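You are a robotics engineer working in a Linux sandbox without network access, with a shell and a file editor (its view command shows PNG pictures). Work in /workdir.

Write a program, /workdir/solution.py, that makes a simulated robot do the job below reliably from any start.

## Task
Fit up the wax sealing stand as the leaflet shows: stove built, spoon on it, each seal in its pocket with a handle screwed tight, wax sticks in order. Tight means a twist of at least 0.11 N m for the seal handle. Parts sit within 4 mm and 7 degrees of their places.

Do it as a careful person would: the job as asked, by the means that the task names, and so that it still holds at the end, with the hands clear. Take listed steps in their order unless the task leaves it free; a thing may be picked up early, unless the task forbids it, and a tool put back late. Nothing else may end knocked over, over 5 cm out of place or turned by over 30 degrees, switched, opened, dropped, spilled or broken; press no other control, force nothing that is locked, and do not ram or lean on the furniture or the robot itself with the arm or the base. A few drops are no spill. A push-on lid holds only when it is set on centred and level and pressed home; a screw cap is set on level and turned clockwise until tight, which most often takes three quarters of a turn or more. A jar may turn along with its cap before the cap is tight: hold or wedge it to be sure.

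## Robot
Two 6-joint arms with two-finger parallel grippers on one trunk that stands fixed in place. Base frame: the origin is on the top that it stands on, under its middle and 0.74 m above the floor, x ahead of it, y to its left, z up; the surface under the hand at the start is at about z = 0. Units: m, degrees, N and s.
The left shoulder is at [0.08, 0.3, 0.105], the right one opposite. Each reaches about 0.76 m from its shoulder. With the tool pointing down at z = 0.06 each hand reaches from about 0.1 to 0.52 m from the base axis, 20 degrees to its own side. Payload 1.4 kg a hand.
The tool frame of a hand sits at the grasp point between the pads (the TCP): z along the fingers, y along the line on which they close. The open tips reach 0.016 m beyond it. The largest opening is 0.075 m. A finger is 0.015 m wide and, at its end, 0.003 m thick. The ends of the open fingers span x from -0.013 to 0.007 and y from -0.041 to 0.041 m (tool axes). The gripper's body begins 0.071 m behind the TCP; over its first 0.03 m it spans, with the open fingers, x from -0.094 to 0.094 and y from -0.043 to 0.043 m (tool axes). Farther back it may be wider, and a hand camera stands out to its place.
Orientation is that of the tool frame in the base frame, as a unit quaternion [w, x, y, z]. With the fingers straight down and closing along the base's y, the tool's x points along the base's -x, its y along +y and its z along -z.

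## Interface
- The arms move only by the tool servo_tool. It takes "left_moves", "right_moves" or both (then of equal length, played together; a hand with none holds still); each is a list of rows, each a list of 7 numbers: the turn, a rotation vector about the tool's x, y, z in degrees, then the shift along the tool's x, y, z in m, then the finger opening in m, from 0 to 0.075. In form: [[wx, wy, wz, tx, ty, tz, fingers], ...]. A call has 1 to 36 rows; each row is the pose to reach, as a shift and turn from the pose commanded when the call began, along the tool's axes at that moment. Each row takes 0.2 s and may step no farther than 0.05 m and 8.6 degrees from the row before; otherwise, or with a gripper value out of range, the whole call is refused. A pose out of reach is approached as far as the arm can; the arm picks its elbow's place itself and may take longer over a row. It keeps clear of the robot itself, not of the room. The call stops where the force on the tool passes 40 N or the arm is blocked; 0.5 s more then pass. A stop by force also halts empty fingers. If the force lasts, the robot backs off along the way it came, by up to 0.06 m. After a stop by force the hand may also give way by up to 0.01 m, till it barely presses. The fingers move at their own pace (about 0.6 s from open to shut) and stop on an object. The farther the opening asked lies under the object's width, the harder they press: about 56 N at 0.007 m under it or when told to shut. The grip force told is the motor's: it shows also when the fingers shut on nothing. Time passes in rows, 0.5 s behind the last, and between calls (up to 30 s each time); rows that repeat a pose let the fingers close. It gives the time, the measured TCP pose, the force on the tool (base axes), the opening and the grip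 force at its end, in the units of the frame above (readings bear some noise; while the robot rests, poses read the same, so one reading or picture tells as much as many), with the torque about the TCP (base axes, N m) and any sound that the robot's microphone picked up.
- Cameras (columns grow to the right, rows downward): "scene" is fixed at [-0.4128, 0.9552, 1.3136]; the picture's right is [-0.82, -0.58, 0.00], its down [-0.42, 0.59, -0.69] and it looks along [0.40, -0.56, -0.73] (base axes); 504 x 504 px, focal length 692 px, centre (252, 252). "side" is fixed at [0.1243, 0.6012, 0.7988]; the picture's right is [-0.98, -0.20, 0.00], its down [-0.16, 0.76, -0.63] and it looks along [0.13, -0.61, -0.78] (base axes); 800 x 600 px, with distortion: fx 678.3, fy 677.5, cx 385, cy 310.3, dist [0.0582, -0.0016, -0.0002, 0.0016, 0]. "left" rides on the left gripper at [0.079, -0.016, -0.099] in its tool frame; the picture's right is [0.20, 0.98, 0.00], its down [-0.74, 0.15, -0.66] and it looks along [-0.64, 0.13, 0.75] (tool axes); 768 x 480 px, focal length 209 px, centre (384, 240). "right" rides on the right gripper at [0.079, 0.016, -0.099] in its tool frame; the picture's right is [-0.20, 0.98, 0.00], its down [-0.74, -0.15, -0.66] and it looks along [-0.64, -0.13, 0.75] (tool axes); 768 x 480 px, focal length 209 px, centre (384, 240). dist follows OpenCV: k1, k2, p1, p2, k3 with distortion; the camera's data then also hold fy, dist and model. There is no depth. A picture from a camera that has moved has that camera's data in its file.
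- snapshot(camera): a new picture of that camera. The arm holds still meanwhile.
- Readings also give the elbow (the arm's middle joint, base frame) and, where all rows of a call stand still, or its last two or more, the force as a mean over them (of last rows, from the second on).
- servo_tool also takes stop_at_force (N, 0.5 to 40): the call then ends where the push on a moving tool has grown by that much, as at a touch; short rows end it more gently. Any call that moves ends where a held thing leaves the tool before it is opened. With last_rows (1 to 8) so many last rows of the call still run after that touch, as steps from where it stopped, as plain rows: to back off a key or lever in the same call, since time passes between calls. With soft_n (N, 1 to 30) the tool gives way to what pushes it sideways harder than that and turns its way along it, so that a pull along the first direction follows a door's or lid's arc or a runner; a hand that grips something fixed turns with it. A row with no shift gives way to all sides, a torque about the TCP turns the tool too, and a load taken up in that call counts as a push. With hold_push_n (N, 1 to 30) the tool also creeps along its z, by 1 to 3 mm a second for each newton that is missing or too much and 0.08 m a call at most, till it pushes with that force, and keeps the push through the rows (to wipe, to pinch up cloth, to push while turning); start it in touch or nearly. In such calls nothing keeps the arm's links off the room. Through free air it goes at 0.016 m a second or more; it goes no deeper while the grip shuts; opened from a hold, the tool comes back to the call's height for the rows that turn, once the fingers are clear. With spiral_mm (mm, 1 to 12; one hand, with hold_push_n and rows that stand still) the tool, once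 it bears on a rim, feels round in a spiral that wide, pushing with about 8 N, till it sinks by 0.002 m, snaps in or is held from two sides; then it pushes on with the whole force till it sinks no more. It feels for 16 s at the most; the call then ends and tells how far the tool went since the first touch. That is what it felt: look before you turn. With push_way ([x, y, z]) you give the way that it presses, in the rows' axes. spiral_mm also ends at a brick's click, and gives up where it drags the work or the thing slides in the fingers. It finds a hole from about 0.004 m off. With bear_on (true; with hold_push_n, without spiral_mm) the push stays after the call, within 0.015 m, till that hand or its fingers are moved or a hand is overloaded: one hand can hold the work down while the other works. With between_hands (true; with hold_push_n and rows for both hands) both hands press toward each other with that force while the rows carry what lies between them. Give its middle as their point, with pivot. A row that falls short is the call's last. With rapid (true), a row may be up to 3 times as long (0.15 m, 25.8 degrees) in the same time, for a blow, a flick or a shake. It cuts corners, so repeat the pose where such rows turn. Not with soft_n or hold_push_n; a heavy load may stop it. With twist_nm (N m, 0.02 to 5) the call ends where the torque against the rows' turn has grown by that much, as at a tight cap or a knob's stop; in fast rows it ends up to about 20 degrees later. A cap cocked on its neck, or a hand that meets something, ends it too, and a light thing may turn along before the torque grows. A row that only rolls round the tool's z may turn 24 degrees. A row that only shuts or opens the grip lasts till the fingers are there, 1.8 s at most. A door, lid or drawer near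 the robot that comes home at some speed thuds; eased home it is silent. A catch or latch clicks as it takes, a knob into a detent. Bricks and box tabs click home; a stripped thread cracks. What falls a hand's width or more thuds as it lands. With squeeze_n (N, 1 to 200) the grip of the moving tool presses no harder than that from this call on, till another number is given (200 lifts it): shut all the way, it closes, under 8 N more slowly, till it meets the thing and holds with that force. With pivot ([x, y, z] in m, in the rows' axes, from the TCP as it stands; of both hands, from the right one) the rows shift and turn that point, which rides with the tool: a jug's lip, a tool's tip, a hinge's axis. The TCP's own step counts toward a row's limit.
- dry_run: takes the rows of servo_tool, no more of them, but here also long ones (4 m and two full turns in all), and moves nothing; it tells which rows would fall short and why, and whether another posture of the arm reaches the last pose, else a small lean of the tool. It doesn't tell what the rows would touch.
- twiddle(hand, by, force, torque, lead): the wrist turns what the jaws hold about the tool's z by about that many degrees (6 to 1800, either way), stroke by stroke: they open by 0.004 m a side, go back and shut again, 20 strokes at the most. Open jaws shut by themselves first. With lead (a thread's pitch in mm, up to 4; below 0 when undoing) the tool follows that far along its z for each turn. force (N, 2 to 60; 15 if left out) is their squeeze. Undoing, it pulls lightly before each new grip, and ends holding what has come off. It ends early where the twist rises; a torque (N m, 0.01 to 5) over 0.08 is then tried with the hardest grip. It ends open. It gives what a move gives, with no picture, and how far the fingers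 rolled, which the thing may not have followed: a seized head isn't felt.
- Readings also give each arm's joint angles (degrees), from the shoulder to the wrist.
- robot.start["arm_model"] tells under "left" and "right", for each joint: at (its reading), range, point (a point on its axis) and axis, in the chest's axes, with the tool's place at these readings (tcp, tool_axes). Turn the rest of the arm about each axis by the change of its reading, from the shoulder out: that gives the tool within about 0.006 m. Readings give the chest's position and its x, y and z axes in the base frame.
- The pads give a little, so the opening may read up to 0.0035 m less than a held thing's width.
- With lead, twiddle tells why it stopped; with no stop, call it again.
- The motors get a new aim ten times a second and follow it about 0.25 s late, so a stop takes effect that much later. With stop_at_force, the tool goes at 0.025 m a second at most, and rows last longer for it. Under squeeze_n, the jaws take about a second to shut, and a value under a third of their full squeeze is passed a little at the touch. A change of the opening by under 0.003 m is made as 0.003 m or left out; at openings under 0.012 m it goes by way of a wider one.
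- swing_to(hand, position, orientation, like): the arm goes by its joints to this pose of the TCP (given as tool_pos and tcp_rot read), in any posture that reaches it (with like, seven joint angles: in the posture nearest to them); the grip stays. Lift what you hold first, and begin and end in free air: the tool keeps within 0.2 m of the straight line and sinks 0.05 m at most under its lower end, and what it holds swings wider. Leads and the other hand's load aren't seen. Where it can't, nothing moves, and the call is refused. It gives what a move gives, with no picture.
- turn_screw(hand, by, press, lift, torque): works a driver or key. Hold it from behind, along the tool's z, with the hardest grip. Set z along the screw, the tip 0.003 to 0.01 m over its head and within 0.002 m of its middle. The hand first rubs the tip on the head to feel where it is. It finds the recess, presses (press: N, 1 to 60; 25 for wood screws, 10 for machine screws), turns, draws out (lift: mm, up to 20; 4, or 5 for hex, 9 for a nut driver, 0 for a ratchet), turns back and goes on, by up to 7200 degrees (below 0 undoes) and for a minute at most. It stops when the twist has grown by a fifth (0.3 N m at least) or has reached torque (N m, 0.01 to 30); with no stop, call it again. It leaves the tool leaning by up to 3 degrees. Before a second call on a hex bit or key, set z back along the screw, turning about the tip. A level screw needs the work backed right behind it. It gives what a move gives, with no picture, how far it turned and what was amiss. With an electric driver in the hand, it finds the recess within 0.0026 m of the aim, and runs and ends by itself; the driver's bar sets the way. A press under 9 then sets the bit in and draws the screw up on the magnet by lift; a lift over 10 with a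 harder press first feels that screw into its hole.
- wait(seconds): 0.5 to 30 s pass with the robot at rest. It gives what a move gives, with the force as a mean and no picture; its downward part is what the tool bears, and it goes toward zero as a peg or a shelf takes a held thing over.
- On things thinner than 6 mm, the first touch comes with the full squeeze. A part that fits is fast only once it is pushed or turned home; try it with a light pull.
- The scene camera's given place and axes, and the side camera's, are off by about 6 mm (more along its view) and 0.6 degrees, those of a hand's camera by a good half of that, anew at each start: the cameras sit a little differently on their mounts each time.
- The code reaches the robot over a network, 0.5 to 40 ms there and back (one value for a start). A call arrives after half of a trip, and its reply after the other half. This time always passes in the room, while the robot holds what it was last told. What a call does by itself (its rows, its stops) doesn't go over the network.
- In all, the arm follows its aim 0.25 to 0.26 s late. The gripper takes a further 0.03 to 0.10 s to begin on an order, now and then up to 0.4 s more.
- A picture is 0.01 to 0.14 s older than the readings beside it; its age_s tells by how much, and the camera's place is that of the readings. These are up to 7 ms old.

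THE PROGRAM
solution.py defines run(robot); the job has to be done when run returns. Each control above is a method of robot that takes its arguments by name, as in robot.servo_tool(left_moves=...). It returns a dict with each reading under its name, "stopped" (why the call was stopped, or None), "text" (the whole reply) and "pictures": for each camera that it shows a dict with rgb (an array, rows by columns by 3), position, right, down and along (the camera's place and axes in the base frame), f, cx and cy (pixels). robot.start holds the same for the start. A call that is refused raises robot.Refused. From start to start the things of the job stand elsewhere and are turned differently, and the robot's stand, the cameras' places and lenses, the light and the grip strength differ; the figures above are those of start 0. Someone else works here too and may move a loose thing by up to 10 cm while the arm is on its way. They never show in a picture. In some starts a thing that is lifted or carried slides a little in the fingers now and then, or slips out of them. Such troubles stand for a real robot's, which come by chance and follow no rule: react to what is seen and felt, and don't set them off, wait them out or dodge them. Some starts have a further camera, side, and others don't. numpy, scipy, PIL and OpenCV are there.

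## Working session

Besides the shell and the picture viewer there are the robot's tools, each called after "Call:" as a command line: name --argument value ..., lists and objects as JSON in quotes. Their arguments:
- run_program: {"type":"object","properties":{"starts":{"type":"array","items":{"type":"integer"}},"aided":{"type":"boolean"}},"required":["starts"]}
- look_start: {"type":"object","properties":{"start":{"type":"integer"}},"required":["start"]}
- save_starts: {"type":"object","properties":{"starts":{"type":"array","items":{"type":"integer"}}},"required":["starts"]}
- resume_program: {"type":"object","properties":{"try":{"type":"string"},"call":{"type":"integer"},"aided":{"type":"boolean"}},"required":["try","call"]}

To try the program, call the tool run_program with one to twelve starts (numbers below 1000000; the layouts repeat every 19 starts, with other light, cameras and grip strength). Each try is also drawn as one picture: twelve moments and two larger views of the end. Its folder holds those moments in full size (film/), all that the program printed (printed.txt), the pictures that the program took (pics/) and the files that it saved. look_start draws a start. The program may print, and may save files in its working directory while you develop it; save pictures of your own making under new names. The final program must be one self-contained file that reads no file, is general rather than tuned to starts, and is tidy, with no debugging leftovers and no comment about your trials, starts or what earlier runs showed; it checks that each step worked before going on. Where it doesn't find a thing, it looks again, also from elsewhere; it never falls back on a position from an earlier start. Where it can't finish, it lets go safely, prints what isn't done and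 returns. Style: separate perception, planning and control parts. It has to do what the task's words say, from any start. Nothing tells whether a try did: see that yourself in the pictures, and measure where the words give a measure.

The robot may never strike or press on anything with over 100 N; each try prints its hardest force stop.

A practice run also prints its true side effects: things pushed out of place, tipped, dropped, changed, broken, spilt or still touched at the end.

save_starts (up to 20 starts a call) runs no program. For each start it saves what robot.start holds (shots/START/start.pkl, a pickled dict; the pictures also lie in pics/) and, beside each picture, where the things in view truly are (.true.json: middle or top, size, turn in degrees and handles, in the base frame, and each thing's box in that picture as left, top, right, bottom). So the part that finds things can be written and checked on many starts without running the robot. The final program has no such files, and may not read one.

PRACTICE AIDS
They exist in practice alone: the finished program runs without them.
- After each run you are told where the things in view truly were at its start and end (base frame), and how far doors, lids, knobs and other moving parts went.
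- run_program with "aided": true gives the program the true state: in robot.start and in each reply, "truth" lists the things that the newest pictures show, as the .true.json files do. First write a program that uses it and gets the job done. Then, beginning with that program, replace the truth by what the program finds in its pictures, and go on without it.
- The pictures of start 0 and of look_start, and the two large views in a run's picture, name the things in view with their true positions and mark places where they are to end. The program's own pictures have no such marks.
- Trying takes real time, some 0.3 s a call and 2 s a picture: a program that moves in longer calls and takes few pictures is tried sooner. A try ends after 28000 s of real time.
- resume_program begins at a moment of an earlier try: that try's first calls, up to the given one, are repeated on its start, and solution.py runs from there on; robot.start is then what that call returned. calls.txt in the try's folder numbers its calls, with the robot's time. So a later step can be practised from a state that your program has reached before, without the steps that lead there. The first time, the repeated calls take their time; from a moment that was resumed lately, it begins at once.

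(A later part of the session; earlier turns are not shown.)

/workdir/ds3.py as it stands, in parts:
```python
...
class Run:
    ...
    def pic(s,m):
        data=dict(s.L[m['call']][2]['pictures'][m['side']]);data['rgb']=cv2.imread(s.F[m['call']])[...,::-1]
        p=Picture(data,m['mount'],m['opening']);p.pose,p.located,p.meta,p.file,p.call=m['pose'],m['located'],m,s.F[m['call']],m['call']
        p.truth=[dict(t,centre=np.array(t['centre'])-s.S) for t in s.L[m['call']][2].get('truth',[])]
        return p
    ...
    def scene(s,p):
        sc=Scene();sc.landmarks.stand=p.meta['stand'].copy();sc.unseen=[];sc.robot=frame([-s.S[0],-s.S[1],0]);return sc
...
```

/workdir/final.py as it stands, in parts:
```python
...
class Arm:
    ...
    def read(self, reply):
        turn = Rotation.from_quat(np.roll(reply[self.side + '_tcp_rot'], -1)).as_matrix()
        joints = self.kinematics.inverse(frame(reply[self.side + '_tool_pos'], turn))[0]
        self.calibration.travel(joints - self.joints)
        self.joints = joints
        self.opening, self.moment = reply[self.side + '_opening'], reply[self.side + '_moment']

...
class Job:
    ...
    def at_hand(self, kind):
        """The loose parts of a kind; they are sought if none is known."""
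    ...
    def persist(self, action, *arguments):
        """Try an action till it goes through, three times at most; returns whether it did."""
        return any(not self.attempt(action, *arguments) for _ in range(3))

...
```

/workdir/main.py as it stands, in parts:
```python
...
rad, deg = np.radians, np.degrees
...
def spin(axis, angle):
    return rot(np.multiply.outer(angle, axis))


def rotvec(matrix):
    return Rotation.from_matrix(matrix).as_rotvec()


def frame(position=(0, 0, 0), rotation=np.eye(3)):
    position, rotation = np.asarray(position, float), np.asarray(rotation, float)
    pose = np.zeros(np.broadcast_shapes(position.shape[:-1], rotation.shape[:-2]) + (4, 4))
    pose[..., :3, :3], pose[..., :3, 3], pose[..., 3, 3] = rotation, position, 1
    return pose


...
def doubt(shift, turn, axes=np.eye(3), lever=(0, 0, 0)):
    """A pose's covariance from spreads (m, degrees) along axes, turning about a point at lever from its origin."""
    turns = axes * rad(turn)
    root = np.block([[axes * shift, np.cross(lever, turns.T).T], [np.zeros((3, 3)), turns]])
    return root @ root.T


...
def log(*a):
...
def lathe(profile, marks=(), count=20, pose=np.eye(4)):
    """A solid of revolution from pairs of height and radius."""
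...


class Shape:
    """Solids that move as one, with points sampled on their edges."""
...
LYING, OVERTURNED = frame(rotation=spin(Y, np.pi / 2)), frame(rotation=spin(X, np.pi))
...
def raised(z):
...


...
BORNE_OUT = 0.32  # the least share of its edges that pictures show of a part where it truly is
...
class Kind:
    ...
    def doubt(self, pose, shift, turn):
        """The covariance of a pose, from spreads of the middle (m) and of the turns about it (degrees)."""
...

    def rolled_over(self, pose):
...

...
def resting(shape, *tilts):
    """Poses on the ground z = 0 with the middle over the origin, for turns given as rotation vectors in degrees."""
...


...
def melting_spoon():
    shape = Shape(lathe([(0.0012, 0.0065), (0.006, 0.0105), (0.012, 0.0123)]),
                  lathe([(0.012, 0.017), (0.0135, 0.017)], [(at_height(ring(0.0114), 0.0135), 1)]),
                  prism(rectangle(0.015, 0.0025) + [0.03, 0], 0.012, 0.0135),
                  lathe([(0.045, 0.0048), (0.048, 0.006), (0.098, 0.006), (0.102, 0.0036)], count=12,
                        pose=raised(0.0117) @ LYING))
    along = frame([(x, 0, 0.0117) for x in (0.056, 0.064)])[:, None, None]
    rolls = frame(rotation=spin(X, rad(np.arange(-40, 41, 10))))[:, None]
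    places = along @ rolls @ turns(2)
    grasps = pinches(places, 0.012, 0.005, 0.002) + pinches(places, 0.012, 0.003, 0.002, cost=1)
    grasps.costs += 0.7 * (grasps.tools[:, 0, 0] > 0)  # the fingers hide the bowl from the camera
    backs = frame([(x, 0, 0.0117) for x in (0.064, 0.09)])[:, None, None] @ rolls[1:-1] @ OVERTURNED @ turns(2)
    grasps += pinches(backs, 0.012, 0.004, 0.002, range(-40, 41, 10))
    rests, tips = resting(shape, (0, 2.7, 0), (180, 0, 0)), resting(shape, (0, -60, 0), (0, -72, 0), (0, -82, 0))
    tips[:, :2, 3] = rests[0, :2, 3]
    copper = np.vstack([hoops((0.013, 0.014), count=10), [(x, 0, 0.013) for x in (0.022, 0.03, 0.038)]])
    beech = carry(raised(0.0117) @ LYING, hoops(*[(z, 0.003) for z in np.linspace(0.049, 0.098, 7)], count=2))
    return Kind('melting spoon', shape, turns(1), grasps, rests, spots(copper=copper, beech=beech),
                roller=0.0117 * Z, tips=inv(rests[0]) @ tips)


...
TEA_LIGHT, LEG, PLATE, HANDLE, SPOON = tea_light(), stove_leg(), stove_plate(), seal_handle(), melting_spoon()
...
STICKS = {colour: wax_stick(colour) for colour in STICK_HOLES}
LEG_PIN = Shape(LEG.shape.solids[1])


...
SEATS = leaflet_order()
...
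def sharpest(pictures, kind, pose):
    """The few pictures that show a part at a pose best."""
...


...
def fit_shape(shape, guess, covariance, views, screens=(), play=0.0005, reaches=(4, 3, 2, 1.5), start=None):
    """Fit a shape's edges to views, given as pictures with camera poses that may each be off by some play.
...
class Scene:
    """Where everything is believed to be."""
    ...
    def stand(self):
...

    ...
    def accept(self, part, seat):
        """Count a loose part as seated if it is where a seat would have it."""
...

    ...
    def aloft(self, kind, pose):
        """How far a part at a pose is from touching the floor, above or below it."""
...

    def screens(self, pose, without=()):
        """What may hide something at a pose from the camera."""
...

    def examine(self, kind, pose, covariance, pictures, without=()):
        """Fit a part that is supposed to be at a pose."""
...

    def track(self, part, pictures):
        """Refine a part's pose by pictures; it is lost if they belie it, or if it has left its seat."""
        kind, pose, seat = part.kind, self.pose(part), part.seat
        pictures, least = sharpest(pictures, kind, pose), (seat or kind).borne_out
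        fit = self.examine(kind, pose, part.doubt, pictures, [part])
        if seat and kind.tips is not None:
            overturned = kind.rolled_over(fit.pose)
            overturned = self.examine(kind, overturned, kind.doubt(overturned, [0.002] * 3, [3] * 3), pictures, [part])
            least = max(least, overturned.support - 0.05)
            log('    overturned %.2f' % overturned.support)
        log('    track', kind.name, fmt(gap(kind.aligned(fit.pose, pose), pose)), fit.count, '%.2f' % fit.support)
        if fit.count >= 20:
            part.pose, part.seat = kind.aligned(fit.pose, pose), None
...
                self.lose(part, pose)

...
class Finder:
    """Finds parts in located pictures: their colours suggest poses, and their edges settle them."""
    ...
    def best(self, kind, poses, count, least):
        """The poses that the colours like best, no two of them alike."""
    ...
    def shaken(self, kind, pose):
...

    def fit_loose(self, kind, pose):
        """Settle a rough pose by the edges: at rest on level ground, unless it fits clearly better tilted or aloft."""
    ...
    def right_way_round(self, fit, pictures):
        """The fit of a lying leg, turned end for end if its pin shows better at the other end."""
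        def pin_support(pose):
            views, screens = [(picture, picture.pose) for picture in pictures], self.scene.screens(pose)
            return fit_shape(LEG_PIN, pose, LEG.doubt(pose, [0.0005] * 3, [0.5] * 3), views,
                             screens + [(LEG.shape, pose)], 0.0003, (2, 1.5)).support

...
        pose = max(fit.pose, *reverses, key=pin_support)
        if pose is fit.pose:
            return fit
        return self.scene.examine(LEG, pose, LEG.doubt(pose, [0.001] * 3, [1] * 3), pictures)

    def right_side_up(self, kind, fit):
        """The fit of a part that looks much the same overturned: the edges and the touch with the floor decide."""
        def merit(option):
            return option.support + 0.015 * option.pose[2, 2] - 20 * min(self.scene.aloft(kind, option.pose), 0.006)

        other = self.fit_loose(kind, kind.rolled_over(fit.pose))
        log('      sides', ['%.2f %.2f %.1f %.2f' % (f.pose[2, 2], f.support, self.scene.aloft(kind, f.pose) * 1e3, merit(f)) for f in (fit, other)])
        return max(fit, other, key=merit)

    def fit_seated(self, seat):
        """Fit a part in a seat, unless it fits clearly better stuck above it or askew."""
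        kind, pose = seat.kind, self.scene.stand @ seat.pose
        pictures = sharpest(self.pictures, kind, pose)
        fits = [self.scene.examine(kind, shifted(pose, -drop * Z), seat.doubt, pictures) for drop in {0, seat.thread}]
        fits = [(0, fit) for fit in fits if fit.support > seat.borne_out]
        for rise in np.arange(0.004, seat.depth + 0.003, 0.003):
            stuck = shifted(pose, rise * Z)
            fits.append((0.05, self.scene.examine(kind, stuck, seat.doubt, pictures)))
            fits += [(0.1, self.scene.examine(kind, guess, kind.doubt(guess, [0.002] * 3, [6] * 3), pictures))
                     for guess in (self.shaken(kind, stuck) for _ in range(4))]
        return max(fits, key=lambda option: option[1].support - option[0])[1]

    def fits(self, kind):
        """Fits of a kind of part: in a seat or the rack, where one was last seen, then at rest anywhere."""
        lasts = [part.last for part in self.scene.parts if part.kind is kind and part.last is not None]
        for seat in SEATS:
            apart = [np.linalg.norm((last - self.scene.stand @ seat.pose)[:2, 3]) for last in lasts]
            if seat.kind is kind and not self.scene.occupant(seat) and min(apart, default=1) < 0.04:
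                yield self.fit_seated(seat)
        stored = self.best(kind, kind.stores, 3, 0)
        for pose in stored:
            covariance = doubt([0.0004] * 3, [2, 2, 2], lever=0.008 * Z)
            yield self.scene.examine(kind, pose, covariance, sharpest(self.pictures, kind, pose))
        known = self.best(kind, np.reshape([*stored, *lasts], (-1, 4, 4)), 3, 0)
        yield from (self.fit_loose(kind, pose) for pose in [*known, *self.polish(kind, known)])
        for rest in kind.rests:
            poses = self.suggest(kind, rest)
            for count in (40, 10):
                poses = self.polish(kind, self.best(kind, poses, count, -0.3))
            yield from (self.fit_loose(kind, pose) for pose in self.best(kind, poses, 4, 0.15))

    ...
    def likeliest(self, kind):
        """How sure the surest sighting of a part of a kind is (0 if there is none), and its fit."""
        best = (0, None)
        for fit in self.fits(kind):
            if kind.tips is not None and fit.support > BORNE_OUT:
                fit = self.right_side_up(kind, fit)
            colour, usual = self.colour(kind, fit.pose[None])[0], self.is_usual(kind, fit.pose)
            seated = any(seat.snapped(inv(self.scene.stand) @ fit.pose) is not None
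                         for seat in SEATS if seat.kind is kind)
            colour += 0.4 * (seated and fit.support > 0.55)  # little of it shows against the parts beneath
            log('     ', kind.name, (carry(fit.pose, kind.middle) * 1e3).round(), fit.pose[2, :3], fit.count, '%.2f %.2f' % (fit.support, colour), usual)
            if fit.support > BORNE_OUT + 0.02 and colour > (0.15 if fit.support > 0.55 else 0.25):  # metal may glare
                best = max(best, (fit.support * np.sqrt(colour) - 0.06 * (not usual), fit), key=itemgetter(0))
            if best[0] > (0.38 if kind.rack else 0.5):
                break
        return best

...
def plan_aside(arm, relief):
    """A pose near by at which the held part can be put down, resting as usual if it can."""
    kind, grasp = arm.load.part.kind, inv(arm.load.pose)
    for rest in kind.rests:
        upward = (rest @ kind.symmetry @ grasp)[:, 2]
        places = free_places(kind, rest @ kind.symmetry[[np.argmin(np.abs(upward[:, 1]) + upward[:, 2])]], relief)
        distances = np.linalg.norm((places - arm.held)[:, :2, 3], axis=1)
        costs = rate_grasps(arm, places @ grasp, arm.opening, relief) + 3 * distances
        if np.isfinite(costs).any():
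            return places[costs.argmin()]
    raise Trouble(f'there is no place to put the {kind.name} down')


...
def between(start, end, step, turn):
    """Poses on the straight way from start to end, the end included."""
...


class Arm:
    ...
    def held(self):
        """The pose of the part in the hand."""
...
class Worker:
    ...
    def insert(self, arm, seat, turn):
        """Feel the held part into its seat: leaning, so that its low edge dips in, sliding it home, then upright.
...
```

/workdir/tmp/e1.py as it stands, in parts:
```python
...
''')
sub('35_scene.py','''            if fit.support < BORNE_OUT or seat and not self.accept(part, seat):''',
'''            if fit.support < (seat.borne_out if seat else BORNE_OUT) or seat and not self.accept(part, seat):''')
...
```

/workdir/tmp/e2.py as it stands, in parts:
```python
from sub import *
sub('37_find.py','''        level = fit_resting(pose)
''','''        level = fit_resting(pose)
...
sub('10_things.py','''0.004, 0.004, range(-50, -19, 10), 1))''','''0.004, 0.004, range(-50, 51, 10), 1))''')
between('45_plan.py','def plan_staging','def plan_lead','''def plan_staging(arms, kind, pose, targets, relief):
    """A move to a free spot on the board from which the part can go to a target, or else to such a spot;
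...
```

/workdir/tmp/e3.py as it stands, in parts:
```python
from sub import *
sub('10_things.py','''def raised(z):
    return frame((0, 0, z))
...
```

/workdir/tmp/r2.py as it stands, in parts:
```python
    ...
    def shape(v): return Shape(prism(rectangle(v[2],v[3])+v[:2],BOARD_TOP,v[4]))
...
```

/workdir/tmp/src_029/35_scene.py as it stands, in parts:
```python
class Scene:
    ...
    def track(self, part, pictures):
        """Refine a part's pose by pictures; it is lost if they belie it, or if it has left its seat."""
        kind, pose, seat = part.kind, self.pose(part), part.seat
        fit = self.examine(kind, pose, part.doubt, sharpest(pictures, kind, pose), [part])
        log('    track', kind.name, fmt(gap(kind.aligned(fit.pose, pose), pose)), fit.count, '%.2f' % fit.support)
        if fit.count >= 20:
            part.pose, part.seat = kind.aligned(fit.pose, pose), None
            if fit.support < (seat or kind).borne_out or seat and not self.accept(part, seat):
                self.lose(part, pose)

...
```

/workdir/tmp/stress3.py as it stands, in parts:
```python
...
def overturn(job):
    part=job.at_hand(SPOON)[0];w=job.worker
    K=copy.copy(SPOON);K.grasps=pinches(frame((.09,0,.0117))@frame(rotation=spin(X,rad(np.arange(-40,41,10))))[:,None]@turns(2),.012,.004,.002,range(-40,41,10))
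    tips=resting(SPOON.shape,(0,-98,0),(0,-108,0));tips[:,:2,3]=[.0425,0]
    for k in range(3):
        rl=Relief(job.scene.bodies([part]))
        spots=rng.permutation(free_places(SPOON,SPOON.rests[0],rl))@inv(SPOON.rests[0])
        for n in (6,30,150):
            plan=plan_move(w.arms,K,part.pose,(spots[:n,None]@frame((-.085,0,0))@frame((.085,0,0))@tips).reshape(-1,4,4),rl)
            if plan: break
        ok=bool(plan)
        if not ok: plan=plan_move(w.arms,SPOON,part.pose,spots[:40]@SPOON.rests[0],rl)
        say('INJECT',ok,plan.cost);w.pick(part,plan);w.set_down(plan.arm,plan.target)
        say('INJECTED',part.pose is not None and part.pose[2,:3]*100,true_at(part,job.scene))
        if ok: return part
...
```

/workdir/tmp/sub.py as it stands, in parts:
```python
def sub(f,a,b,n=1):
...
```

```bash
cd /workdir; for r in 3028 3029 3030; do echo == $r; grep -E "INJECT|RIGHT|staging|TROUBLE|sides|Trace|Error|refused" runs/030_start$r/my.txt | cut -c1-220; done; echo == 3031; sed -n '/INJECT /,$p' runs/030_start3031/my.txt | cut -c1-200 | grep -v "^      melting" | tail -50
```

```text
== 3028
      sides ['1.00 0.75 0.3 0.76', '-1.00 0.64 0.5 0.61']
INJECT True 3.612429278624602
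      sides ['0.93 0.64 5.2 0.55', '-0.94 0.67 0.9 0.64']
      sides ['1.00 0.62 0.0 0.63', '-1.00 0.62 0.0 0.60']
      sides ['1.00 0.59 0.0 0.60', '-1.00 0.62 0.0 0.60']
      sides ['1.00 0.61 0.1 0.62', '-0.99 0.73 0.8 0.70']
      sides ['-0.93 0.67 1.4 0.63', '0.94 0.64 5.2 0.55']
      sides ['-0.99 0.68 0.7 0.65', '0.99 0.70 0.0 0.72']
      sides ['-0.88 0.70 1.1 0.67', '1.00 0.62 0.1 0.63']
      sides ['-1.00 0.62 0.0 0.61', '1.00 0.62 0.0 0.63']
INJECTED [ -0.  -36.6 -93.1] (-5 353 17 y-23 t159)
RIGHTING 151/73
 staging melting spoon left [-102.8  238.6   24.2] 2.013119506054412 inf
      sides ['1.00 0.86 0.0 0.87', '-1.00 0.68 0.7 0.65']
RIGHTED True 201/97 88s [-4.4 -0.  99.9] (-136 272 16 y-46 t4)
INJECT True 2.3478148784379895
      sides ['0.99 0.67 6.4 0.56', '-0.95 0.72 0.1 0.70']
INJECTED [ -1.9  31.1 -95. ] (-162 4 17 y-60 t159)
RIGHTING 246/126
 staging melting spoon left [-118.6  262.8   24.2] 2.409588443347638 inf
      sides ['1.00 0.82 0.0 0.83', '-1.00 0.65 0.9 0.62']
RIGHTED True 297/154 97s [-4.5 -0.1 99.9] (-157 294 16 y-38 t4)
INJECT True 2.626570963469806
      sides ['0.94 0.67 5.4 0.58', '-0.94 0.65 0.6 0.63']
      sides ['0.94 0.67 5.6 0.57', '-0.94 0.65 0.5 0.63']
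      sides ['1.00 0.41 0.0 0.43', '-1.00 0.40 0.0 0.38']
      sides ['0.94 0.67 5.2 0.58', '-0.94 0.65 0.7 0.63']
      sides ['-0.94 0.65 0.1 0.64', '0.94 0.67 5.3 0.58']
      sides ['-1.00 0.39 0.0 0.38', '1.00 0.42 0.0 0.44']
INJECTED [ -2.9 -34.4 -93.9] (4 336 17 y2 t159)
RIGHTING 344/189
 staging melting spoon left [-102.8  238.6   24.2] 2.3989346409303662 inf
      sides ['1.00 0.85 0.0 0.86', '-1.00 0.68 0.8 0.65']
RIGHTED True 396/212 87s [-4.5 -0.1 99.9] (-130 270 16 y-48 t4)
== 3029
      sides ['0.99 0.66 0.5 0.66', '-0.99 0.57 0.0 0.55']
      sides ['0.99 0.65 0.3 0.66', '-0.99 0.57 0.1 0.55']
      sides ['0.99 0.65 0.6 0.65', '-0.99 0.57 0.2 0.55']
      sides ['-0.99 0.57 0.1 0.55', '0.99 0.65 0.5 0.65']
      sides ['-0.99 0.56 0.1 0.55', '0.99 0.65 0.5 0.66']
INJECT True 4.6387610617154635
      sides ['0.97 0.75 4.6 0.67', '-0.95 0.78 0.9 0.75']
INJECTED [ -2.2 -31.8 -94.8] (-81 274 17 y62 t159)
RIGHTING 151/71
 staging melting spoon left [-22.8 361.4  24.2] 1.7274910960288266 inf
      sides ['1.00 0.76 0.1 0.77', '-1.00 0.59 0.4 0.56']
RIGHTED True 200/98 94s [-4.8 -0.  99.9] (-71 351 16 y12 t4)
INJECT True 3.5476226652496385
      sides ['0.95 0.63 7.0 0.52', '-0.94 0.65 0.1 0.63']
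      sides ['1.00 0.45 0.0 0.47', '-1.00 0.43 0.0 0.42']
      sides ['-0.94 0.65 0.1 0.63', '0.94 0.63 5.8 0.53']
      sides ['-0.93 0.63 0.1 0.62', '0.94 0.63 5.6 0.53']
      sides ['-1.00 0.43 0.0 0.42', '1.00 0.46 0.0 0.47']
INJECTED [ -0.5  33.  -94.4] (-105 249 17 y56 t159)
RIGHTING 247/133
 staging melting spoon left [-17.1 340.   24.2] 2.2633344765203 inf
      sides ['1.00 0.83 0.1 0.84', '-1.00 0.62 1.1 0.58']
RIGHTED True 308/162 120s [-4.9 -0.1 99.9] (-64 333 16 y11 t4)
INJECT True 3.817792127983277
      sides ['0.93 0.71 5.0 0.63', '-0.96 0.68 0.2 0.66']
INJECTED [ -3.   29.2 -95.6] (-146 226 17 y-60 t159)
RIGHTING 354/194
 staging melting spoon left [-17.1 340.   24.2] 2.3313386866090693 inf
      sides ['1.00 0.82 0.1 0.84', '-1.00 0.63 1.1 0.59']
RIGHTED True 402/228 93s [-4.7 -0.  99.9] (-63 325 16 y16 t4)
== 3030
      sides ['1.00 0.76 0.1 0.77', '-1.00 0.65 3.7 0.56']
INJECT False 1.4981091651394365
  refused [ 18.5 -10.5 116.6  67.7  95.8  14.6] 0.03971447405756706
TROUBLE the robot would be in its own way t 135/61 attempt:2494 overturn:20 set_down:2259 travel:2018 _follow:82 follow:2004 send:1978 rehearse:1997
      sides ['1.00 0.83 0.1 0.84', '-1.00 0.65 0.4 0.63']
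INJECT True 3.0922545814087536
  refused [-52.4 -23.9 134.6  81.2  28.4  65.2] 0.04035501181188694
TROUBLE the robot would be in its own way t 186/103 attempt:2494 overturn:20 set_down:2259 travel:2018 _follow:82 follow:2004 send:1978 rehearse:1997
      sides ['1.00 0.75 0.1 0.76', '-1.00 0.57 2.0 0.52']
INJECT True 2.5398608428310228
      sides ['0.96 0.76 5.5 0.67', '-0.95 0.75 0.3 0.73']
INJECTED [ -2.  -29.8 -95.4] (-180 -132 17 y98 t159)
RIGHTING 264/161
 staging melting spoon right [-161.4  -62.8   24.2] 3.060859733703188 inf
  refused [ 18.2 -23.3 123.   68.6  30.9 108.1] 0.09526617828339687
TROUBLE the robot would be in its own way t 280/176 attempt:2494 plan:2462 set_down:2259 travel:2018 _follow:82 follow:2004 send:1978 rehearse:1997
TROUBLE there is no place to put the melting spoon down t 284/180 attempt:2492 recover:2307 free_hands:2300 plan_aside:1704
TROUBLE there is no place to put the melting spoon down t 287/184 attempt:2492 recover:2307 free_hands:2300 plan_aside:1704
      sides ['0.94 0.64 5.8 0.54', '-0.94 0.69 0.2 0.67']
RIGHTED False 358/215 158s [ -2.2 -34.1 -94. ] (-176 -133 17 y98 t159)
      sides ['1.00 0.57 0.0 0.58', '-1.00 0.56 0.0 0.55']
      sides ['1.00 0.37 0.0 0.38', '-1.00 0.45 0.0 0.44']
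      sides ['-0.94 0.66 1.4 0.61', '1.00 0.58 0.0 0.59']
      sides ['-1.00 0.56 0.0 0.55', '1.00 0.58 0.0 0.59']
      sides ['-0.73 0.36 4.8 0.26', '0.72 0.36 6.0 0.25']
INJECT True 5.986423907655898
      sides ['1.00 0.82 0.1 0.83', '-1.00 0.57 0.4 0.55']
INJECTED [-4.8 -0.  99.9] (-94 273 16 y89 t4)
RIGHTING 439/266
RIGHTED True 439/266 0s [-4.8 -0.  99.9] (-94 273 16 y89 t4)
INJECT True 2.7801477642907444
      sides ['0.95 0.75 5.6 0.66', '-0.95 0.73 0.4 0.71']
INJECTED [ -2.   31.6 -94.9] (-163 8 17 y-60 t159)
RIGHTING 493/296
 staging melting spoon left [-100.   177.1   24.2] 2.4333365213233016 inf
      sides ['1.00 0.84 0.1 0.85', '-1.00 0.65 0.8 0.62']
RIGHTED True 549/333 85s [-4.3 -0.  99.9] (-118 225 16 y-70 t4)
== 3031
INJECT True 6.585896518067745
    track melting spoon 0.2 -0.2 0.0 | 0.0 0.0 -0.1 168 0.48
  pick 0.03 0.5 -3.0 0.5 | -0.5 -0.1 -0.1 [ 18   2   0  22 208  79]
    track melting spoon 0.3 -0.3 0.1 | 0.1 0.1 -0.2 336 0.49
  pick 0.012 0.4 0.3 0.5 | -0.2 -0.1 -0.1 [  0   0   0  18 204  75]
    track melting spoon 0.3 -0.3 0.1 | 0.1 0.1 -0.1 492 0.49
  pick 0 0.2 -0.6 1.5 | -0.2 -0.2 -0.0 [  0   0   0  14 214  75]
    track melting spoon 0.4 -0.4 0.1 | 0.1 0.1 -0.1 648 0.48
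  pick 0 0.1 -0.4 1.4 | -0.2 -0.3 -0.0 [  0   0   0  13 214  75]
  gripped 0.01 0.012
   in hand 0.0 -1.4 -0.5 | 16.5 1.0 3.6 131 0.31 0.71 6.9 0.01 DOUBT T(-0 -0 -0 t40/23)
   in hand -0.0 -1.5 0.2 | 16.6 0.8 3.6 130 0.25 0.72 6.2 0.01 DOUBT T(1 -0 -0 t98/98)
 survey 1 0.24 2 0
 survey 24 0.28 2 1
      sides ['0.94 0.70 4.6 0.62', '-0.94 0.71 1.1 0.68']
 seek 0.13 [('melting spoon', array([  6., 359.,  19.]), '(6 359 17 y-21 t159)')]
INJECTED [ -2.3  33.8 -94.1] (6 359 17 y-21 t159)
    track melting spoon -0.0 -0.1 -0.4 | 0.5 -0.1 -0.1 162 0.59
  pick 0.03 1.2 0.7 1.5 | -0.1 -0.2 -0.1 [ 0  0 45 12 61 70]
    track melting spoon -0.1 -0.1 -0.4 | 0.6 -0.2 -0.1 278 0.57
  pick 0.012 1.0 -0.3 1.0 | -0.1 -0.0 0.1 [ 0  0 27 10 54 72]
    track melting spoon 0.0 -0.0 -0.6 | 0.6 -0.1 -0.1 368 0.53
  pick 0 1.1 0.6 1.1 | -0.1 -0.4 0.0 [ 0  0 10  2 41 69]
    track melting spoon 0.1 -0.0 -0.6 | 0.6 -0.0 -0.0 465 0.50
  pick 0 1.1 0.2 1.0 | 0.0 -0.5 0.0 [ 0  0  9  6 36 68]
  gripped 0.0101 0.012
   in hand 0.5 -2.2 -2.2 | -8.0 -1.7 6.9 45 0.24 0.60 5.3 0.0099 DOUBT T(0 -0 1 t160/151)
   in hand 3.0 0.9 -0.2 | 3.4 1.0 -2.8 37 0.20 0.50 4.2 0.0097 DOUBT T(0 -0 0 t179/171)
FOOLED (26 84 93 y-90 t178)
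inspect 406/248
 survey 10 0.24 8 0
    track red wax stick -0.4 -0.4 0.1 | -0.3 0.1 -1.6 320 0.79
    track green wax stick -0.0 0.2 -0.2 | -0.0 -0.1 -0.8 345 0.61
    track blue wax stick -0.1 0.2 -0.0 | 0.2 -0.3 0.0 217 0.73
    track seal handle 0.2 0.3 0.1 | -0.1 -0.1 -0.3 413 0.75
    track seal handle 0.0 -0.1 -0.0 | 0.1 -0.1 0.2 463 0.83
    track seal handle 0.1 0.2 -0.2 | 0.1 -0.3 0.2 429 0.64
    overturned 0.53
    track melting spoon 0.5 1.1 0.7 | -0.5 -0.2 -0.1 517 0.54
    track square seal 0.0 -0.1 -0.0 | -0.0 -0.0 -0.0 321 0.71
    track hexagon seal 0.0 0.0 0.0 | 0.1 -0.0 0.1 342 0.70
    track oval seal 0.1 0.0 0.0 | 0.1 -0.0 -0.1 378 0.73
```

```bash
cd /workdir && cat > tmp/s11.py <<'EOF'
import sys,time; sys.path.insert(0,'/workdir/tmp')
from loc import *
DISC=Shape(lathe([(.0012,.0065),(.0016,.0069)]));DOME=Shape(lathe([(.0012,.0065),(.006,.0105)]))
def feats(sc,pics,H,name):
    pics=sharpest(pics,SPOON,H);F=Finder.__new__(Finder);F.draws=np.random.default_rng(0)
    H=H if H[2,2]<0 else SPOON.rolled_over(H)
    f=max((sc.examine(SPOON,G,SPOON.doubt(G,[.002]*3,[6]*3),pics) for G in [H]+[F.shaken(SPOON,H) for k in range(5)]),key=lambda f:f.support)
    U=SPOON.rolled_over(f.pose);u=sc.examine(SPOON,U,SPOON.doubt(U,[.002]*3,[4]*3),pics)
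    v=[(p,p.pose) for p in pics];r=[fit_shape(s,f.pose,SPOON.doubt(f.pose,[.0005]*3,[.5]*3),v,sc.screens(f.pose),.0003,(2,1.5)) for s in (DISC,DOME)]
    print(name,len(pics),'over %.2f up %.2f'%(f.support,u.support),'disc %.2f %d dome %.2f %d'%(r[0].support,r[0].count,r[1].support,r[1].count),flush=True)
    return r[0].support,r[1].support,f.support-u.support
A={True:[],False:[]}
for run in sorted(os.path.basename(os.path.dirname(f)) for f in glob.glob('/workdir/runs/030*/pics.pkl')):
    R=Run(run);M=R.M;groups=[[]]
    for m in M:
        if m['load']: groups+=[[]]*bool(groups[-1]);groups[-1]=[]
        elif m['located']: groups[-1].append(m)
    for g in groups:
        if len(g)<3: continue
        pics=[R.pic(m) for m in g[:14]];sc=R.scene(pics[0])
        t=[t for p in pics[1:] for t in p.truth if 'spoon' in t['name']]
        if not t: continue
        t=t[len(t)//2];over=t['tilt']>90;best=None
        for a in (0,180):
            for r in (-20,0,20):
                Rm=spin(Z,rad(t['yaw']+a))@spin(X,rad(r+180*over));G=frame(t['centre']-Rm@SPOON.middle,Rm)
                f=sc.examine(SPOON,G,SPOON.doubt(G,[.003]*3,[8]*3),sharpest(pics,SPOON,G))
                if best is None or f.support>best.support: best=f
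        A[over].append(feats(sc,pics,best.pose,'%s %d %s z%.0f'%(run,g[0]['call'],over,t['centre'][2]*1e3)))
        if t['centre'][2]>.08: feats(sc,pics[:2],best.pose,'   first two')
seat=[s for s in SEATS if s.kind is SPOON][0]
for run in sorted(os.path.basename(os.path.dirname(f)) for f in glob.glob('/workdir/runs/024*/pics.pkl')):
    R=Run(run);M=R.M;e=max(i for i,m in enumerate(M) if m['load'] and 'spoon' in m['load'][0]);pics=[R.pic(m) for m in M[e+1:e+3]]
    sc=Scene();sc.landmarks.stand=pics[0].meta['stand'].copy();feats(sc,pics,sc.stand@seat.pose,'  '+run+' two')
    l=max(i for i,m in enumerate(M) if m['load']);A[False].append(feats(sc,[R.pic(m) for m in M[l+3:]],sc.stand@seat.pose,'     final'))
for k in A: print(k,np.percentile(A[k],[0,10,50,90,100],axis=0).T*100)
EOF
./py tmp/s11.py
```

```text
030_start3028 4 False z16 4 over 0.64 up 0.76 disc 0.20 64 dome 0.19 181
030_start3028 65 True z17 4 over 0.63 up 0.61 disc 0.50 74 dome 0.36 159
030_start3028 89 False z16 4 over 0.63 up 0.84 disc 0.18 80 dome 0.21 240
030_start3028 118 True z17 4 over 0.70 up 0.70 disc 0.69 73 dome 0.31 214
030_start3028 144 False z16 4 over 0.57 up 0.78 disc 0.12 80 dome 0.14 240
030_start3028 181 True z17 4 over 0.63 up 0.63 disc 0.54 70 dome 0.40 144
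030_start3028 204 False z16 4 over 0.68 up 0.86 disc 0.17 76 dome 0.37 215
030_start3029 4 False z12 4 over 0.56 up 0.65 disc 0.18 62 dome 0.21 168
030_start3029 61 True z17 4 over 0.75 up 0.70 disc 0.71 80 dome 0.41 240
030_start3029 86 False z16 4 over 0.61 up 0.64 disc 0.13 61 dome 0.18 132
030_start3029 125 True z17 4 over 0.62 up 0.65 disc 0.67 80 dome 0.28 219
030_start3029 152 False z16 4 over 0.66 up 0.79 disc 0.16 66 dome 0.19 177
030_start3029 184 True z17 4 over 0.68 up 0.63 disc 0.82 80 dome 0.37 220
030_start3029 220 False z16 4 over 0.57 up 0.78 disc 0.17 75 dome 0.17 206
030_start3030 4 False z16 4 over 0.66 up 0.78 disc 0.19 66 dome 0.29 197
030_start3030 71 False z16 4 over 0.61 up 0.84 disc 0.15 80 dome 0.17 240
030_start3030 113 False z16 4 over 0.62 up 0.74 disc 0.16 72 dome 0.21 193
030_start3030 151 True z17 4 over 0.73 up 0.72 disc 0.58 70 dome 0.25 210
030_start3030 199 True z17 4 over 0.66 up 0.60 disc 0.68 63 dome 0.44 158
030_start3030 222 True z17 4 over 0.67 up 0.61 disc 0.60 87 dome 0.32 224
030_start3030 260 False z16 4 over 0.60 up 0.83 disc 0.21 80 dome 0.18 240
030_start3030 288 True z17 4 over 0.70 up 0.71 disc 0.65 71 dome 0.29 206
030_start3030 320 False z16 4 over 0.65 up 0.85 disc 0.27 80 dome 0.27 236
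030_start3031 4 False z13 4 over 0.42 up 0.44 disc 0.11 74 dome 0.21 192
030_start3031 71 False z13 4 over 0.00 up 0.00 disc 0.00 0 dome 0.00 0
030_start3031 93 False z13 4 over 0.00 up 0.00 disc 0.00 0 dome 0.00 0
030_start3031 123 False z13 4 over 0.00 up 0.00 disc 0.00 0 dome 0.00 0
030_start3031 155 False z13 4 over 0.51 up 0.52 disc 0.11 81 dome 0.09 136
030_start3031 197 False z13 4 over 0.50 up 0.71 disc 0.12 80 dome 0.09 228
030_start3031 228 True z17 4 over 0.65 up 0.63 disc 0.46 69 dome 0.23 182
030_start3031 246 True z93 4 over 0.59 up 0.60 disc 0.43 40 dome 0.30 95
   first two 2 over 0.54 up 0.55 disc 0.50 30 dome 0.31 69
  024_start2000 two 2 over 0.62 up 0.67 disc 0.29 44 dome 0.24 84
     final 4 over 0.61 up 0.73 disc 0.25 36 dome 0.21 113
  024_start2001 two 2 over 0.50 up 0.70 disc 0.16 40 dome 0.16 114
     final 4 over 0.65 up 0.78 disc 0.12 42 dome 0.15 114
  024_start2002 two 2 over 0.62 up 0.60 disc 0.41 36 dome 0.27 68
     final 4 over 0.62 up 0.73 disc 0.20 62 dome 0.18 169
  024_start2003 two 2 over 0.55 up 0.58 disc 0.19 40 dome 0.15 82
     final 4 over 0.60 up 0.73 disc 0.12 48 dome 0.16 130
  024_start2004 two 2 over 0.54 up 0.65 disc 0.09 43 dome 0.21 90
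     final 4 over 0.57 up 0.72 disc 0.18 61 dome 0.21 177
  024_start2005 two 2 over 0.52 up 0.60 disc 0.19 36 dome 0.27 78
     final 4 over 0.53 up 0.64 disc 0.24 62 dome 0.24 187
  024_start2006 two 2 over 0.58 up 0.83 disc 0.15 40 dome 0.39 120
     final 4 over 0.60 up 0.72 disc 0.22 52 dome 0.21 138
  024_start2007 two 2 over 0.57 up 0.64 disc 0.10 43 dome 0.20 83
     final 4 over 0.51 up 0.73 disc 0.11 61 dome 0.16 176
  024_start2008 two 2 over 0.47 up 0.66 disc 0.11 40 dome 0.11 115
     final 4 over 0.62 up 0.71 disc 0.16 30 dome 0.25 92
  024_start2009 two 2 over 0.55 up 0.55 disc 0.19 36 dome 0.19 80
     final 4 over 0.57 up 0.65 disc 0.13 64 dome 0.22 164
  024_start2010 two 2 over 0.52 up 0.71 disc 0.05 42 dome 0.11 112
     final 4 over 0.55 up 0.67 disc 0.15 42 dome 0.12 112
  024_start2011 two 2 over 0.63 up 0.73 disc 0.07 27 dome 0.19 63
     final 4 over 0.59 up 0.74 disc 0.22 84 dome 0.26 210
True [[43.3 46.2 62.1 70.6 82.4]
 [23.2 24.9 31.8 40.5 44.1]
 [-2.3 -1.   1.5  5.8  6. ]]
False [[  0.   10.6  16.2  22.4  27. ]
 [  0.    8.7  18.7  26.5  36.7]
 [-23.2 -21.7 -12.5  -1.8   0. ]]
```

```bash
cd /workdir && cat > tmp/e.py <<'EOF'
from sub import *
sub('10_things.py','''    rests, tips = resting(shape, (0, 2.7, 0), (180, 0, 0)), resting(shape, (0, -60, 0), (0, -72, 0), (0, -82, 0))
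''','''    rests = resting(shape, (0, 2.7, 0), (161, 0, -1.8), (-161, 0, 1.8))
    tips = resting(shape, (0, -60, 0), (0, -72, 0), (0, -82, 0))
''',1)
sub('10_things.py','''LEG_PIN = Shape(LEG.shape.solids[1])
''','''LEG_PIN, SPOON_FOOT = Shape(LEG.shape.solids[1]), Shape(lathe([(0.0012, 0.0065), (0.0016, 0.0069)]))
''',1)
sub('35_scene.py','''        pictures, least = sharpest(pictures, kind, pose), (seat or kind).borne_out
        fit = self.examine(kind, pose, part.doubt, pictures, [part])
        if seat and kind.tips is not None:
            overturned = kind.rolled_over(fit.pose)
            overturned = self.examine(kind, overturned, kind.doubt(overturned, [0.002] * 3, [3] * 3), pictures, [part])
            least = max(least, overturned.support - 0.05)
            log('    overturned %.2f' % overturned.support)
''','''        fit = self.examine(kind, pose, part.doubt, sharpest(pictures, kind, pose), [part])
''',1)
sub('35_scene.py','''            if fit.support < least or seat and not self.accept(part, seat):
''','''            overturned = seat and kind is SPOON and self.foot_up(kind.rolled_over(fit.pose), pictures, [part]) > 0
            if fit.support < (seat or kind).borne_out or overturned or seat and not self.accept(part, seat):
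''',1)
sub('35_scene.py','''    def track(self, part, pictures):''','''    def feature_support(self, feature, kind, pose, pictures, without=()):
        """How well pictures bear out one small piece of a part."""
        views, covariance = [(picture, picture.pose) for picture in pictures], kind.doubt(pose, [0.0005] * 3, [0.5] * 3)
        screens = self.screens(pose, without) + [(kind.shape, pose)]
        return fit_shape(feature, pose, covariance, views, screens, 0.0003, (2, 1.5)).support

    def foot_up(self, pose, pictures, without=()):
        """Positive if the spoon lies overturned near a pose: only the flat foot of its bowl tells that."""
        pictures = sharpest(pictures, SPOON, pose)
        pose = self.examine(SPOON, pose, SPOON.doubt(pose, [0.002] * 3, [4] * 3), pictures, without).pose
        log('    foot %.2f' % self.feature_support(SPOON_FOOT, SPOON, pose, pictures, without))
        return self.feature_support(SPOON_FOOT, SPOON, pose, pictures, without) - 0.35

    def track(self, part, pictures):''',1)
between('37_find.py','''        def pin_support(pose):''','''        if pose is fit.pose:''','''        reverses = fit.pose @ raised([0.061, 0.065, 0.069]) @ OVERTURNED
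        pose = max(fit.pose, *reverses, key=lambda pose: self.scene.feature_support(LEG_PIN, LEG, pose, pictures))
''')
between('37_find.py','''    def right_side_up(self, kind, fit):''','''    def fit_seated(self, seat):''','''    def right_side_up(self, fit):
        """The fit of the spoon, or of it rolled over, which looks much the same."""
        def merit(option):
            foot = self.scene.foot_up(option.pose, self.pictures) if option.pose[2, 2] < 0 else 0
            return option.support + foot / 2 - 15 * min(self.scene.aloft(SPOON, option.pose), 0.006)

        other = self.fit_loose(SPOON, SPOON.rolled_over(fit.pose))  # DEV
        log('      sides', ['%.2f %.2f %.1f %.2f' % (f.pose[2, 2], f.support, self.scene.aloft(SPOON, f.pose) * 1e3, merit(f)) for f in (fit, other)])
        return max(fit, other, key=merit)

''')
sub('37_find.py','''            if kind.tips is not None and fit.support > BORNE_OUT:
                fit = self.right_side_up(kind, fit)
''','''            if kind is SPOON and fit.support > BORNE_OUT:
                fit = self.right_side_up(fit)
''',1)
sub('37_find.py','rolled_over(fit.pose))  # DEV','rolled_over(fit.pose))',1)
sub('45_plan.py','''    for rest in kind.rests:
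        upward = (rest @ kind.symmetry @ grasp)[:, 2]''','''    for rest in [*kind.rests, *resting(kind.shape, deg(rotvec(arm.held[:3, :3])))]:
        upward = (rest @ kind.symmetry @ grasp)[:, 2]''',1)
sub('45_plan.py','resting as usual if it can."""','resting as usual if it can, else as it is held."""',1)
EOF
cat tmp/sub.py; cd tmp && ../py e.py; cd .. && sed -n '/def right_way_round/,/def fit_seated/p' src/37_find.py; ./build.sh && ./py -c "
from main import *
print(SPOON.rests[:,2]*100)" && ./py tmp/s9.py 2>&1 | grep -v "^      sides \['1.00 0.[5-9]" | cut -c1-150
```

```text
def sub(f,a,b,n=1):
    f='/workdir/src/'+f if not f.startswith('/') else f
    s=open(f).read();assert s.count(a)>=1,(f,a);open(f,'w').write(s.replace(a,b,n))
def between(f,a,b,new):
    f='/workdir/src/'+f;s=open(f).read();i=s.index(a);j=s.index(b,i) if b else len(s);open(f,'w').write(s[:i]+new+s[j:])
    def right_way_round(self, fit, pictures):
        """The fit of a lying leg, turned end for end if its pin shows better at the other end."""
        reverses = fit.pose @ raised([0.061, 0.065, 0.069]) @ OVERTURNED
        pose = max(fit.pose, *reverses, key=lambda pose: self.scene.feature_support(LEG_PIN, LEG, pose, pictures))
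        if pose is fit.pose:
            return fit
        return self.scene.examine(LEG, pose, LEG.doubt(pose, [0.001] * 3, [1] * 3), pictures)

    def right_side_up(self, fit):
        """The fit of the spoon, or of it rolled over, which looks much the same."""
        def merit(option):
            foot = self.scene.foot_up(option.pose, self.pictures) if option.pose[2, 2] < 0 else 0
            return option.support + foot / 2 - 15 * min(self.scene.aloft(SPOON, option.pose), 0.006)

        other = self.fit_loose(SPOON, SPOON.rolled_over(fit.pose))
        log('      sides', ['%.2f %.2f %.1f %.2f' % (f.pose[2, 2], f.support, self.scene.aloft(SPOON, f.pose) * 1e3, merit(f)) for f in (fit, other)])
        return max(fit, other, key=merit)

    def fit_seated(self, seat):
[[ -4.7   0.   99.9  -0.1]
 [ -2.2  32.5 -94.5   1.9]
 [ -2.2 -32.5 -94.5   1.9]]
      sides ['0.91 0.52 5.6 0.44', '-0.95 0.60 0.1 0.70']
      sides ['-0.95 0.60 0.2 0.70', '0.94 0.55 6.0 0.46']
      sides ['-0.95 0.60 0.2 0.70', '0.94 0.54 5.9 0.45']
(617, 620, 622, 625) 0.21 (array([-258.,  -73.,    9.]), array([ -2.5,  32.5, -94.5]), np.float64(0.5990530549702896))
      sides ['1.00 0.47 0.0 0.47', '-0.95 0.61 0.1 0.68']
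      sides ['0.92 0.61 5.0 0.53', '-0.95 0.62 0.1 0.69']
      sides ['-0.95 0.39 0.0 0.49', '1.00 0.32 0.1 0.32']
      sides ['-0.95 0.45 0.1 0.38', '1.00 0.47 0.0 0.47']
(617, 620) 0.00 None
      sides ['0.70 0.54 2.3 0.51', '-0.70 0.54 2.1 0.34']
      sides ['1.00 0.36 0.0 0.36', '-0.98 0.40 0.2 0.22']
      sides ['0.14 0.38 5.2 0.30', '0.43 0.39 2.7 0.35']
      sides ['-0.95 0.58 0.0 0.72', '0.94 0.47 5.3 0.39']
      sides ['-0.11 0.54 4.0 0.31', '0.39 0.54 4.4 0.47']
      sides ['-0.95 0.32 0.0 0.15', '1.00 0.32 0.0 0.32']
      sides ['-0.98 0.38 10.1 0.12', '0.84 0.40 18.6 0.31']
      sides ['-0.85 0.50 4.1 0.26', '0.65 0.56 4.4 0.49']
      sides ['-0.95 0.38 0.0 0.20', '1.00 0.33 0.0 0.33']
      sides ['-0.95 0.36 0.1 0.18', '1.00 0.27 0.0 0.27']
      sides ['-0.95 0.58 0.0 0.72', '0.94 0.47 5.4 0.39']
(622, 625) 0.26 (array([-242.,  -22.,   24.]), array([-44.6, -80.6,  38.9]), np.float64(0.5387478255403526))
      sides ['0.95 0.64 5.7 0.55', '-0.95 0.70 0.1 0.85']
(650, 653, 656, 658, 660) 0.55 (array([-143.,  183.,   18.]), array([ -2.4, -32.6, -94.5]), np.float64(0.6996370687056909))
      sides ['0.91 0.69 5.9 0.60', '-0.95 0.70 0.0 0.86']
(656, 658) 0.53 (array([-142.,  184.,   18.]), array([ -2.3, -32.6, -94.5]), np.float64(0.6996105167286537))
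      sides ['0.95 0.61 6.1 0.52', '-0.95 0.62 0.0 0.78']
(658, 660) 0.61 (array([-194.,  152.,   15.]), array([-4.7, -0. , 99.9]), np.float64(0.8947053875708009))
      sides ['0.93 0.40 3.9 0.34', '-0.93 0.56 2.4 0.77']
      sides ['-0.95 0.32 0.0 0.28', '1.00 0.33 0.1 0.33']
      sides ['-0.95 0.53 0.1 0.36', '1.00 0.61 0.0 0.61']
      sides ['-0.92 0.56 2.4 0.78', '0.94 0.45 3.6 0.40']
      sides ['-0.94 0.41 3.4 0.29', '0.95 0.49 2.8 0.45']
      sides ['-0.95 0.73 0.2 0.98', '1.00 0.61 0.0 0.61']
      sides ['-0.95 0.37 2.4 0.26', '0.94 0.46 3.0 0.41']
      sides ['-0.95 0.53 0.1 0.36', '1.00 0.61 0.0 0.61']
(664, 667, 670) 0.42 (array([-142.,  184.,   18.]), array([ -2.3, -32.5, -94.5]), np.float64(0.7290491639271444))
022_start32 0.73 (array([-148.,   32.,   16.]), array([-4.2, -0. , 99.9]), '0.81') 5s
022_start35 0.66 (array([-144.,   38.,   16.]), array([-4. , -0.1, 99.9]), '0.71') 5s
022_start36 0.63 (array([-124.,  158.,   16.]), array([-4.3, -0.1, 99.9]), '0.75') 5s
      sides ['1.00 0.36 0.3 0.35', '-1.00 0.27 1.2 0.17']
      sides ['1.00 0.39 0.4 0.38', '-0.95 0.25 0.0 0.18']
      sides ['-1.00 0.50 1.6 0.36', '1.00 0.63 0.8 0.62']
      sides ['-1.00 0.50 1.1 0.37', '1.00 0.64 0.8 0.62']
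      sides ['-1.00 0.51 1.4 0.36', '1.00 0.64 0.7 0.63']
022_start38 0.42 (array([-231., -106.,   11.]), array([ 6.7, -0.2, 99.8]), '0.64') 33s
022_start39 0.74 (array([-121.,  140.,   16.]), array([-4.6,  0. , 99.9]), '0.80') 4s
022_start41 0.74 (array([-146.,  -58.,   16.]), array([-4.6,  0.1, 99.9]), '0.80') 4s
022_start43 0.61 (array([-181.,  176.,   15.]), array([-4.4,  0.1, 99.9]), '0.68') 5s
      sides ['0.99 0.67 0.5 0.67', '-0.99 0.59 0.4 0.53']
022_start46 0.54 (array([-226., -112.,   12.]), array([-14.1,  -1.2,  99. ]), '0.67') 5s
023_start1011 0.60 (array([-146.,  140.,   16.]), array([-4.5, -0. , 99.9]), '0.68') 6s
023_start1012 0.52 (array([-181.,  176.,   15.]), array([-4.5, -0. , 99.9]), '0.66') 6s
023_start1013 0.67 (array([-166.,  130.,   15.]), array([-4.4, -0. , 99.9]), '0.76') 5s
      sides ['1.00 0.41 0.3 0.41', '-0.95 0.25 0.0 0.20']
      sides ['1.00 0.43 0.3 0.42', '-0.95 0.25 0.0 0.19']
      sides ['1.00 0.41 0.2 0.41', '-0.95 0.24 0.0 0.17']
      sides ['-1.00 0.49 1.5 0.33', '1.00 0.65 0.7 0.64']
      sides ['-1.00 0.47 1.2 0.33', '1.00 0.66 0.7 0.65']
      sides ['-1.00 0.52 1.3 0.37', '1.00 0.66 0.7 0.65']
023_start38 0.47 (array([-231., -106.,   11.]), array([ 6.5,  0.3, 99.8]), '0.66') 36s
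023_start39 0.75 (array([-121.,  140.,   16.]), array([-4.6,  0. , 99.9]), '0.81') 4s
023_start40 0.53 (array([-208.,  193.,   15.]), array([-4.7,  0.1, 99.9]), '0.67') 5s
023_start43 0.67 (array([-181.,  176.,   16.]), array([-4.4,  0. , 99.9]), '0.74') 5s
      sides ['-1.00 0.55 3.0 0.39', '1.00 0.61 0.2 0.60']
      sides ['-1.00 0.54 3.0 0.38', '1.00 0.61 0.2 0.60']
024_start2000 0.49 (array([-181.,  176.,   15.]), array([-4.4,  0. , 99.9]), '0.61') 23s
024_start2001 0.61 (array([-166.,  130.,   16.]), array([-4.3, -0. , 99.9]), '0.70') 6s
024_start2002 0.71 (array([-215.,   20.,   15.]), array([-4.5, -0. , 99.9]), '0.81') 4s
      sides ['0.99 0.69 0.2 0.69', '-0.99 0.61 0.1 0.50']
      sides ['-0.99 0.61 0.0 0.50', '0.99 0.70 0.3 0.69']
024_start2003 0.51 (array([-226., -112.,   12.]), array([-14.3,   0. ,  99. ]), '0.70') 9s
024_start2004 0.59 (array([-172.,  -52.,   15.]), array([-4.2, -0.1, 99.9]), '0.68') 5s
      sides ['0.76 0.66 0.3 0.66', '-0.76 0.59 1.1 0.50']
      sides ['-0.90 0.41 0.7 0.36', '0.76 0.66 0.4 0.66']
      sides ['-0.75 0.60 1.1 0.50', '0.76 0.67 0.3 0.66']
024_start2005 0.50 (array([-220.,  174.,   13.]), array([-15.7,  63.1,  76. ]), '0.66') 18s
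024_start2006 0.57 (array([-236.,  101.,   11.]), array([ 6.3,  5. , 99.7]), '0.76') 4s
024_start2007 0.68 (array([-187.,  280.,   16.]), array([-4.5,  0. , 99.9]), '0.80') 4s
024_start2008 0.58 (array([-148.,   32.,   15.]), array([-4.5, -0. , 99.9]), '0.77') 5s
      sides ['0.94 0.68 0.1 0.68', '-0.93 0.55 0.3 0.44']
024_start2009 0.53 (array([-234.,  -63.,    7.]), array([ -6. , -33.3,  94.1]), '0.68') 6s
024_start2010 0.64 (array([-167.,   62.,   15.]), array([-4.2, -0. , 99.9]), '0.71') 6s
024_start2011 0.68 (array([-144.,   38.,   16.]), array([-3.9,  0. , 99.9]), '0.78') 5s
026_start3000 0.51 (array([-124.,  158.,   15.]), array([-4.5, -0. , 99.9]), '0.70') 5s
      sides ['0.92 0.69 0.4 0.68', '-0.95 0.59 0.1 0.54']
      sides ['0.92 0.69 0.0 0.69', '-0.95 0.59 0.1 0.54']
      sides ['0.93 0.43 2.5 0.39', '-0.95 0.20 0.0 0.06']
      sides ['-0.95 0.59 0.0 0.54', '0.92 0.69 0.3 0.69']
      sides ['-0.95 0.59 0.1 0.54', '0.92 0.70 0.3 0.69']
      sides ['-0.95 0.59 0.0 0.54', '0.92 0.70 0.3 0.69']
      sides ['-0.95 0.59 0.0 0.54', '0.92 0.69 0.3 0.69']
026_start3001 0.49 (array([-216.,  203.,   12.]), array([  1.7, -38.3,  92.4]), '0.70') 24s
      sides ['1.00 0.45 0.3 0.44', '-1.00 0.33 0.2 0.24']
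      sides ['1.00 0.47 0.3 0.46', '-1.00 0.35 0.7 0.24']
      sides ['-1.00 0.58 1.6 0.46', '1.00 0.68 0.6 0.67']
      sides ['-1.00 0.57 1.6 0.44', '1.00 0.68 0.6 0.67']
026_start3002 0.46 (array([-231., -106.,   11.]), array([ 6.7, -0.2, 99.8]), '0.68') 26s
026_start3003 0.69 (array([-121.,  140.,   15.]), array([-4.5, -0.1, 99.9]), '0.74') 5s
026_start3004 0.59 (array([-208.,  193.,   15.]), array([-4.6,  0.1, 99.9]), '0.69') 5s
026_start3005 0.72 (array([-146.,  -58.,   15.]), array([-4.6,  0.1, 99.9]), '0.78') 4s
026_start3006 0.71 (array([-146.,  140.,   16.]), array([-4.2, -0. , 99.9]), '0.78') 4s
026_start3007 0.63 (array([-181.,  176.,   16.]), array([-4.6, -0.1, 99.9]), '0.75') 4s
```

```bash
cd /workdir && sed -i 's/for k in range(3):\n            job.persist(overturn/XX/' tmp/stress3.py && ./py - <<'EOF'
s=open('/workdir/tmp/stress3.py').read()
s=s.replace("""        for k in range(3):
            job.persist(overturn,job)""","""        for k in range(3):
            if job.at_hand(SPOON)[0].pose[2,2]>0: job.persist(overturn,job)""")
open('/workdir/tmp/stress3.py','w').write(s)
EOF
cp tmp/stress3.py solution.py; ./py tmp/release.py && ./py tmp/undef.py final.py; awk 'length>120' final.py | head
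```

```text
2489 lines; {100: 325, 110: 141, 120: 0, 130: 0, 140: 0}
unused local thick finger_points
unused local middle resting
unused local i genexpr
unused local i genexpr
unused local agreement search
unused local bulk fit_loose
unused local hand elbow_room
unused local radii elbow_room
unused local forearm elbow_room
unused local start ramp
unused local before ramp
unused local end ramp
unused local after ramp
unused globals {'wax_stick', 'run'}
unused methods/attrs set()
```

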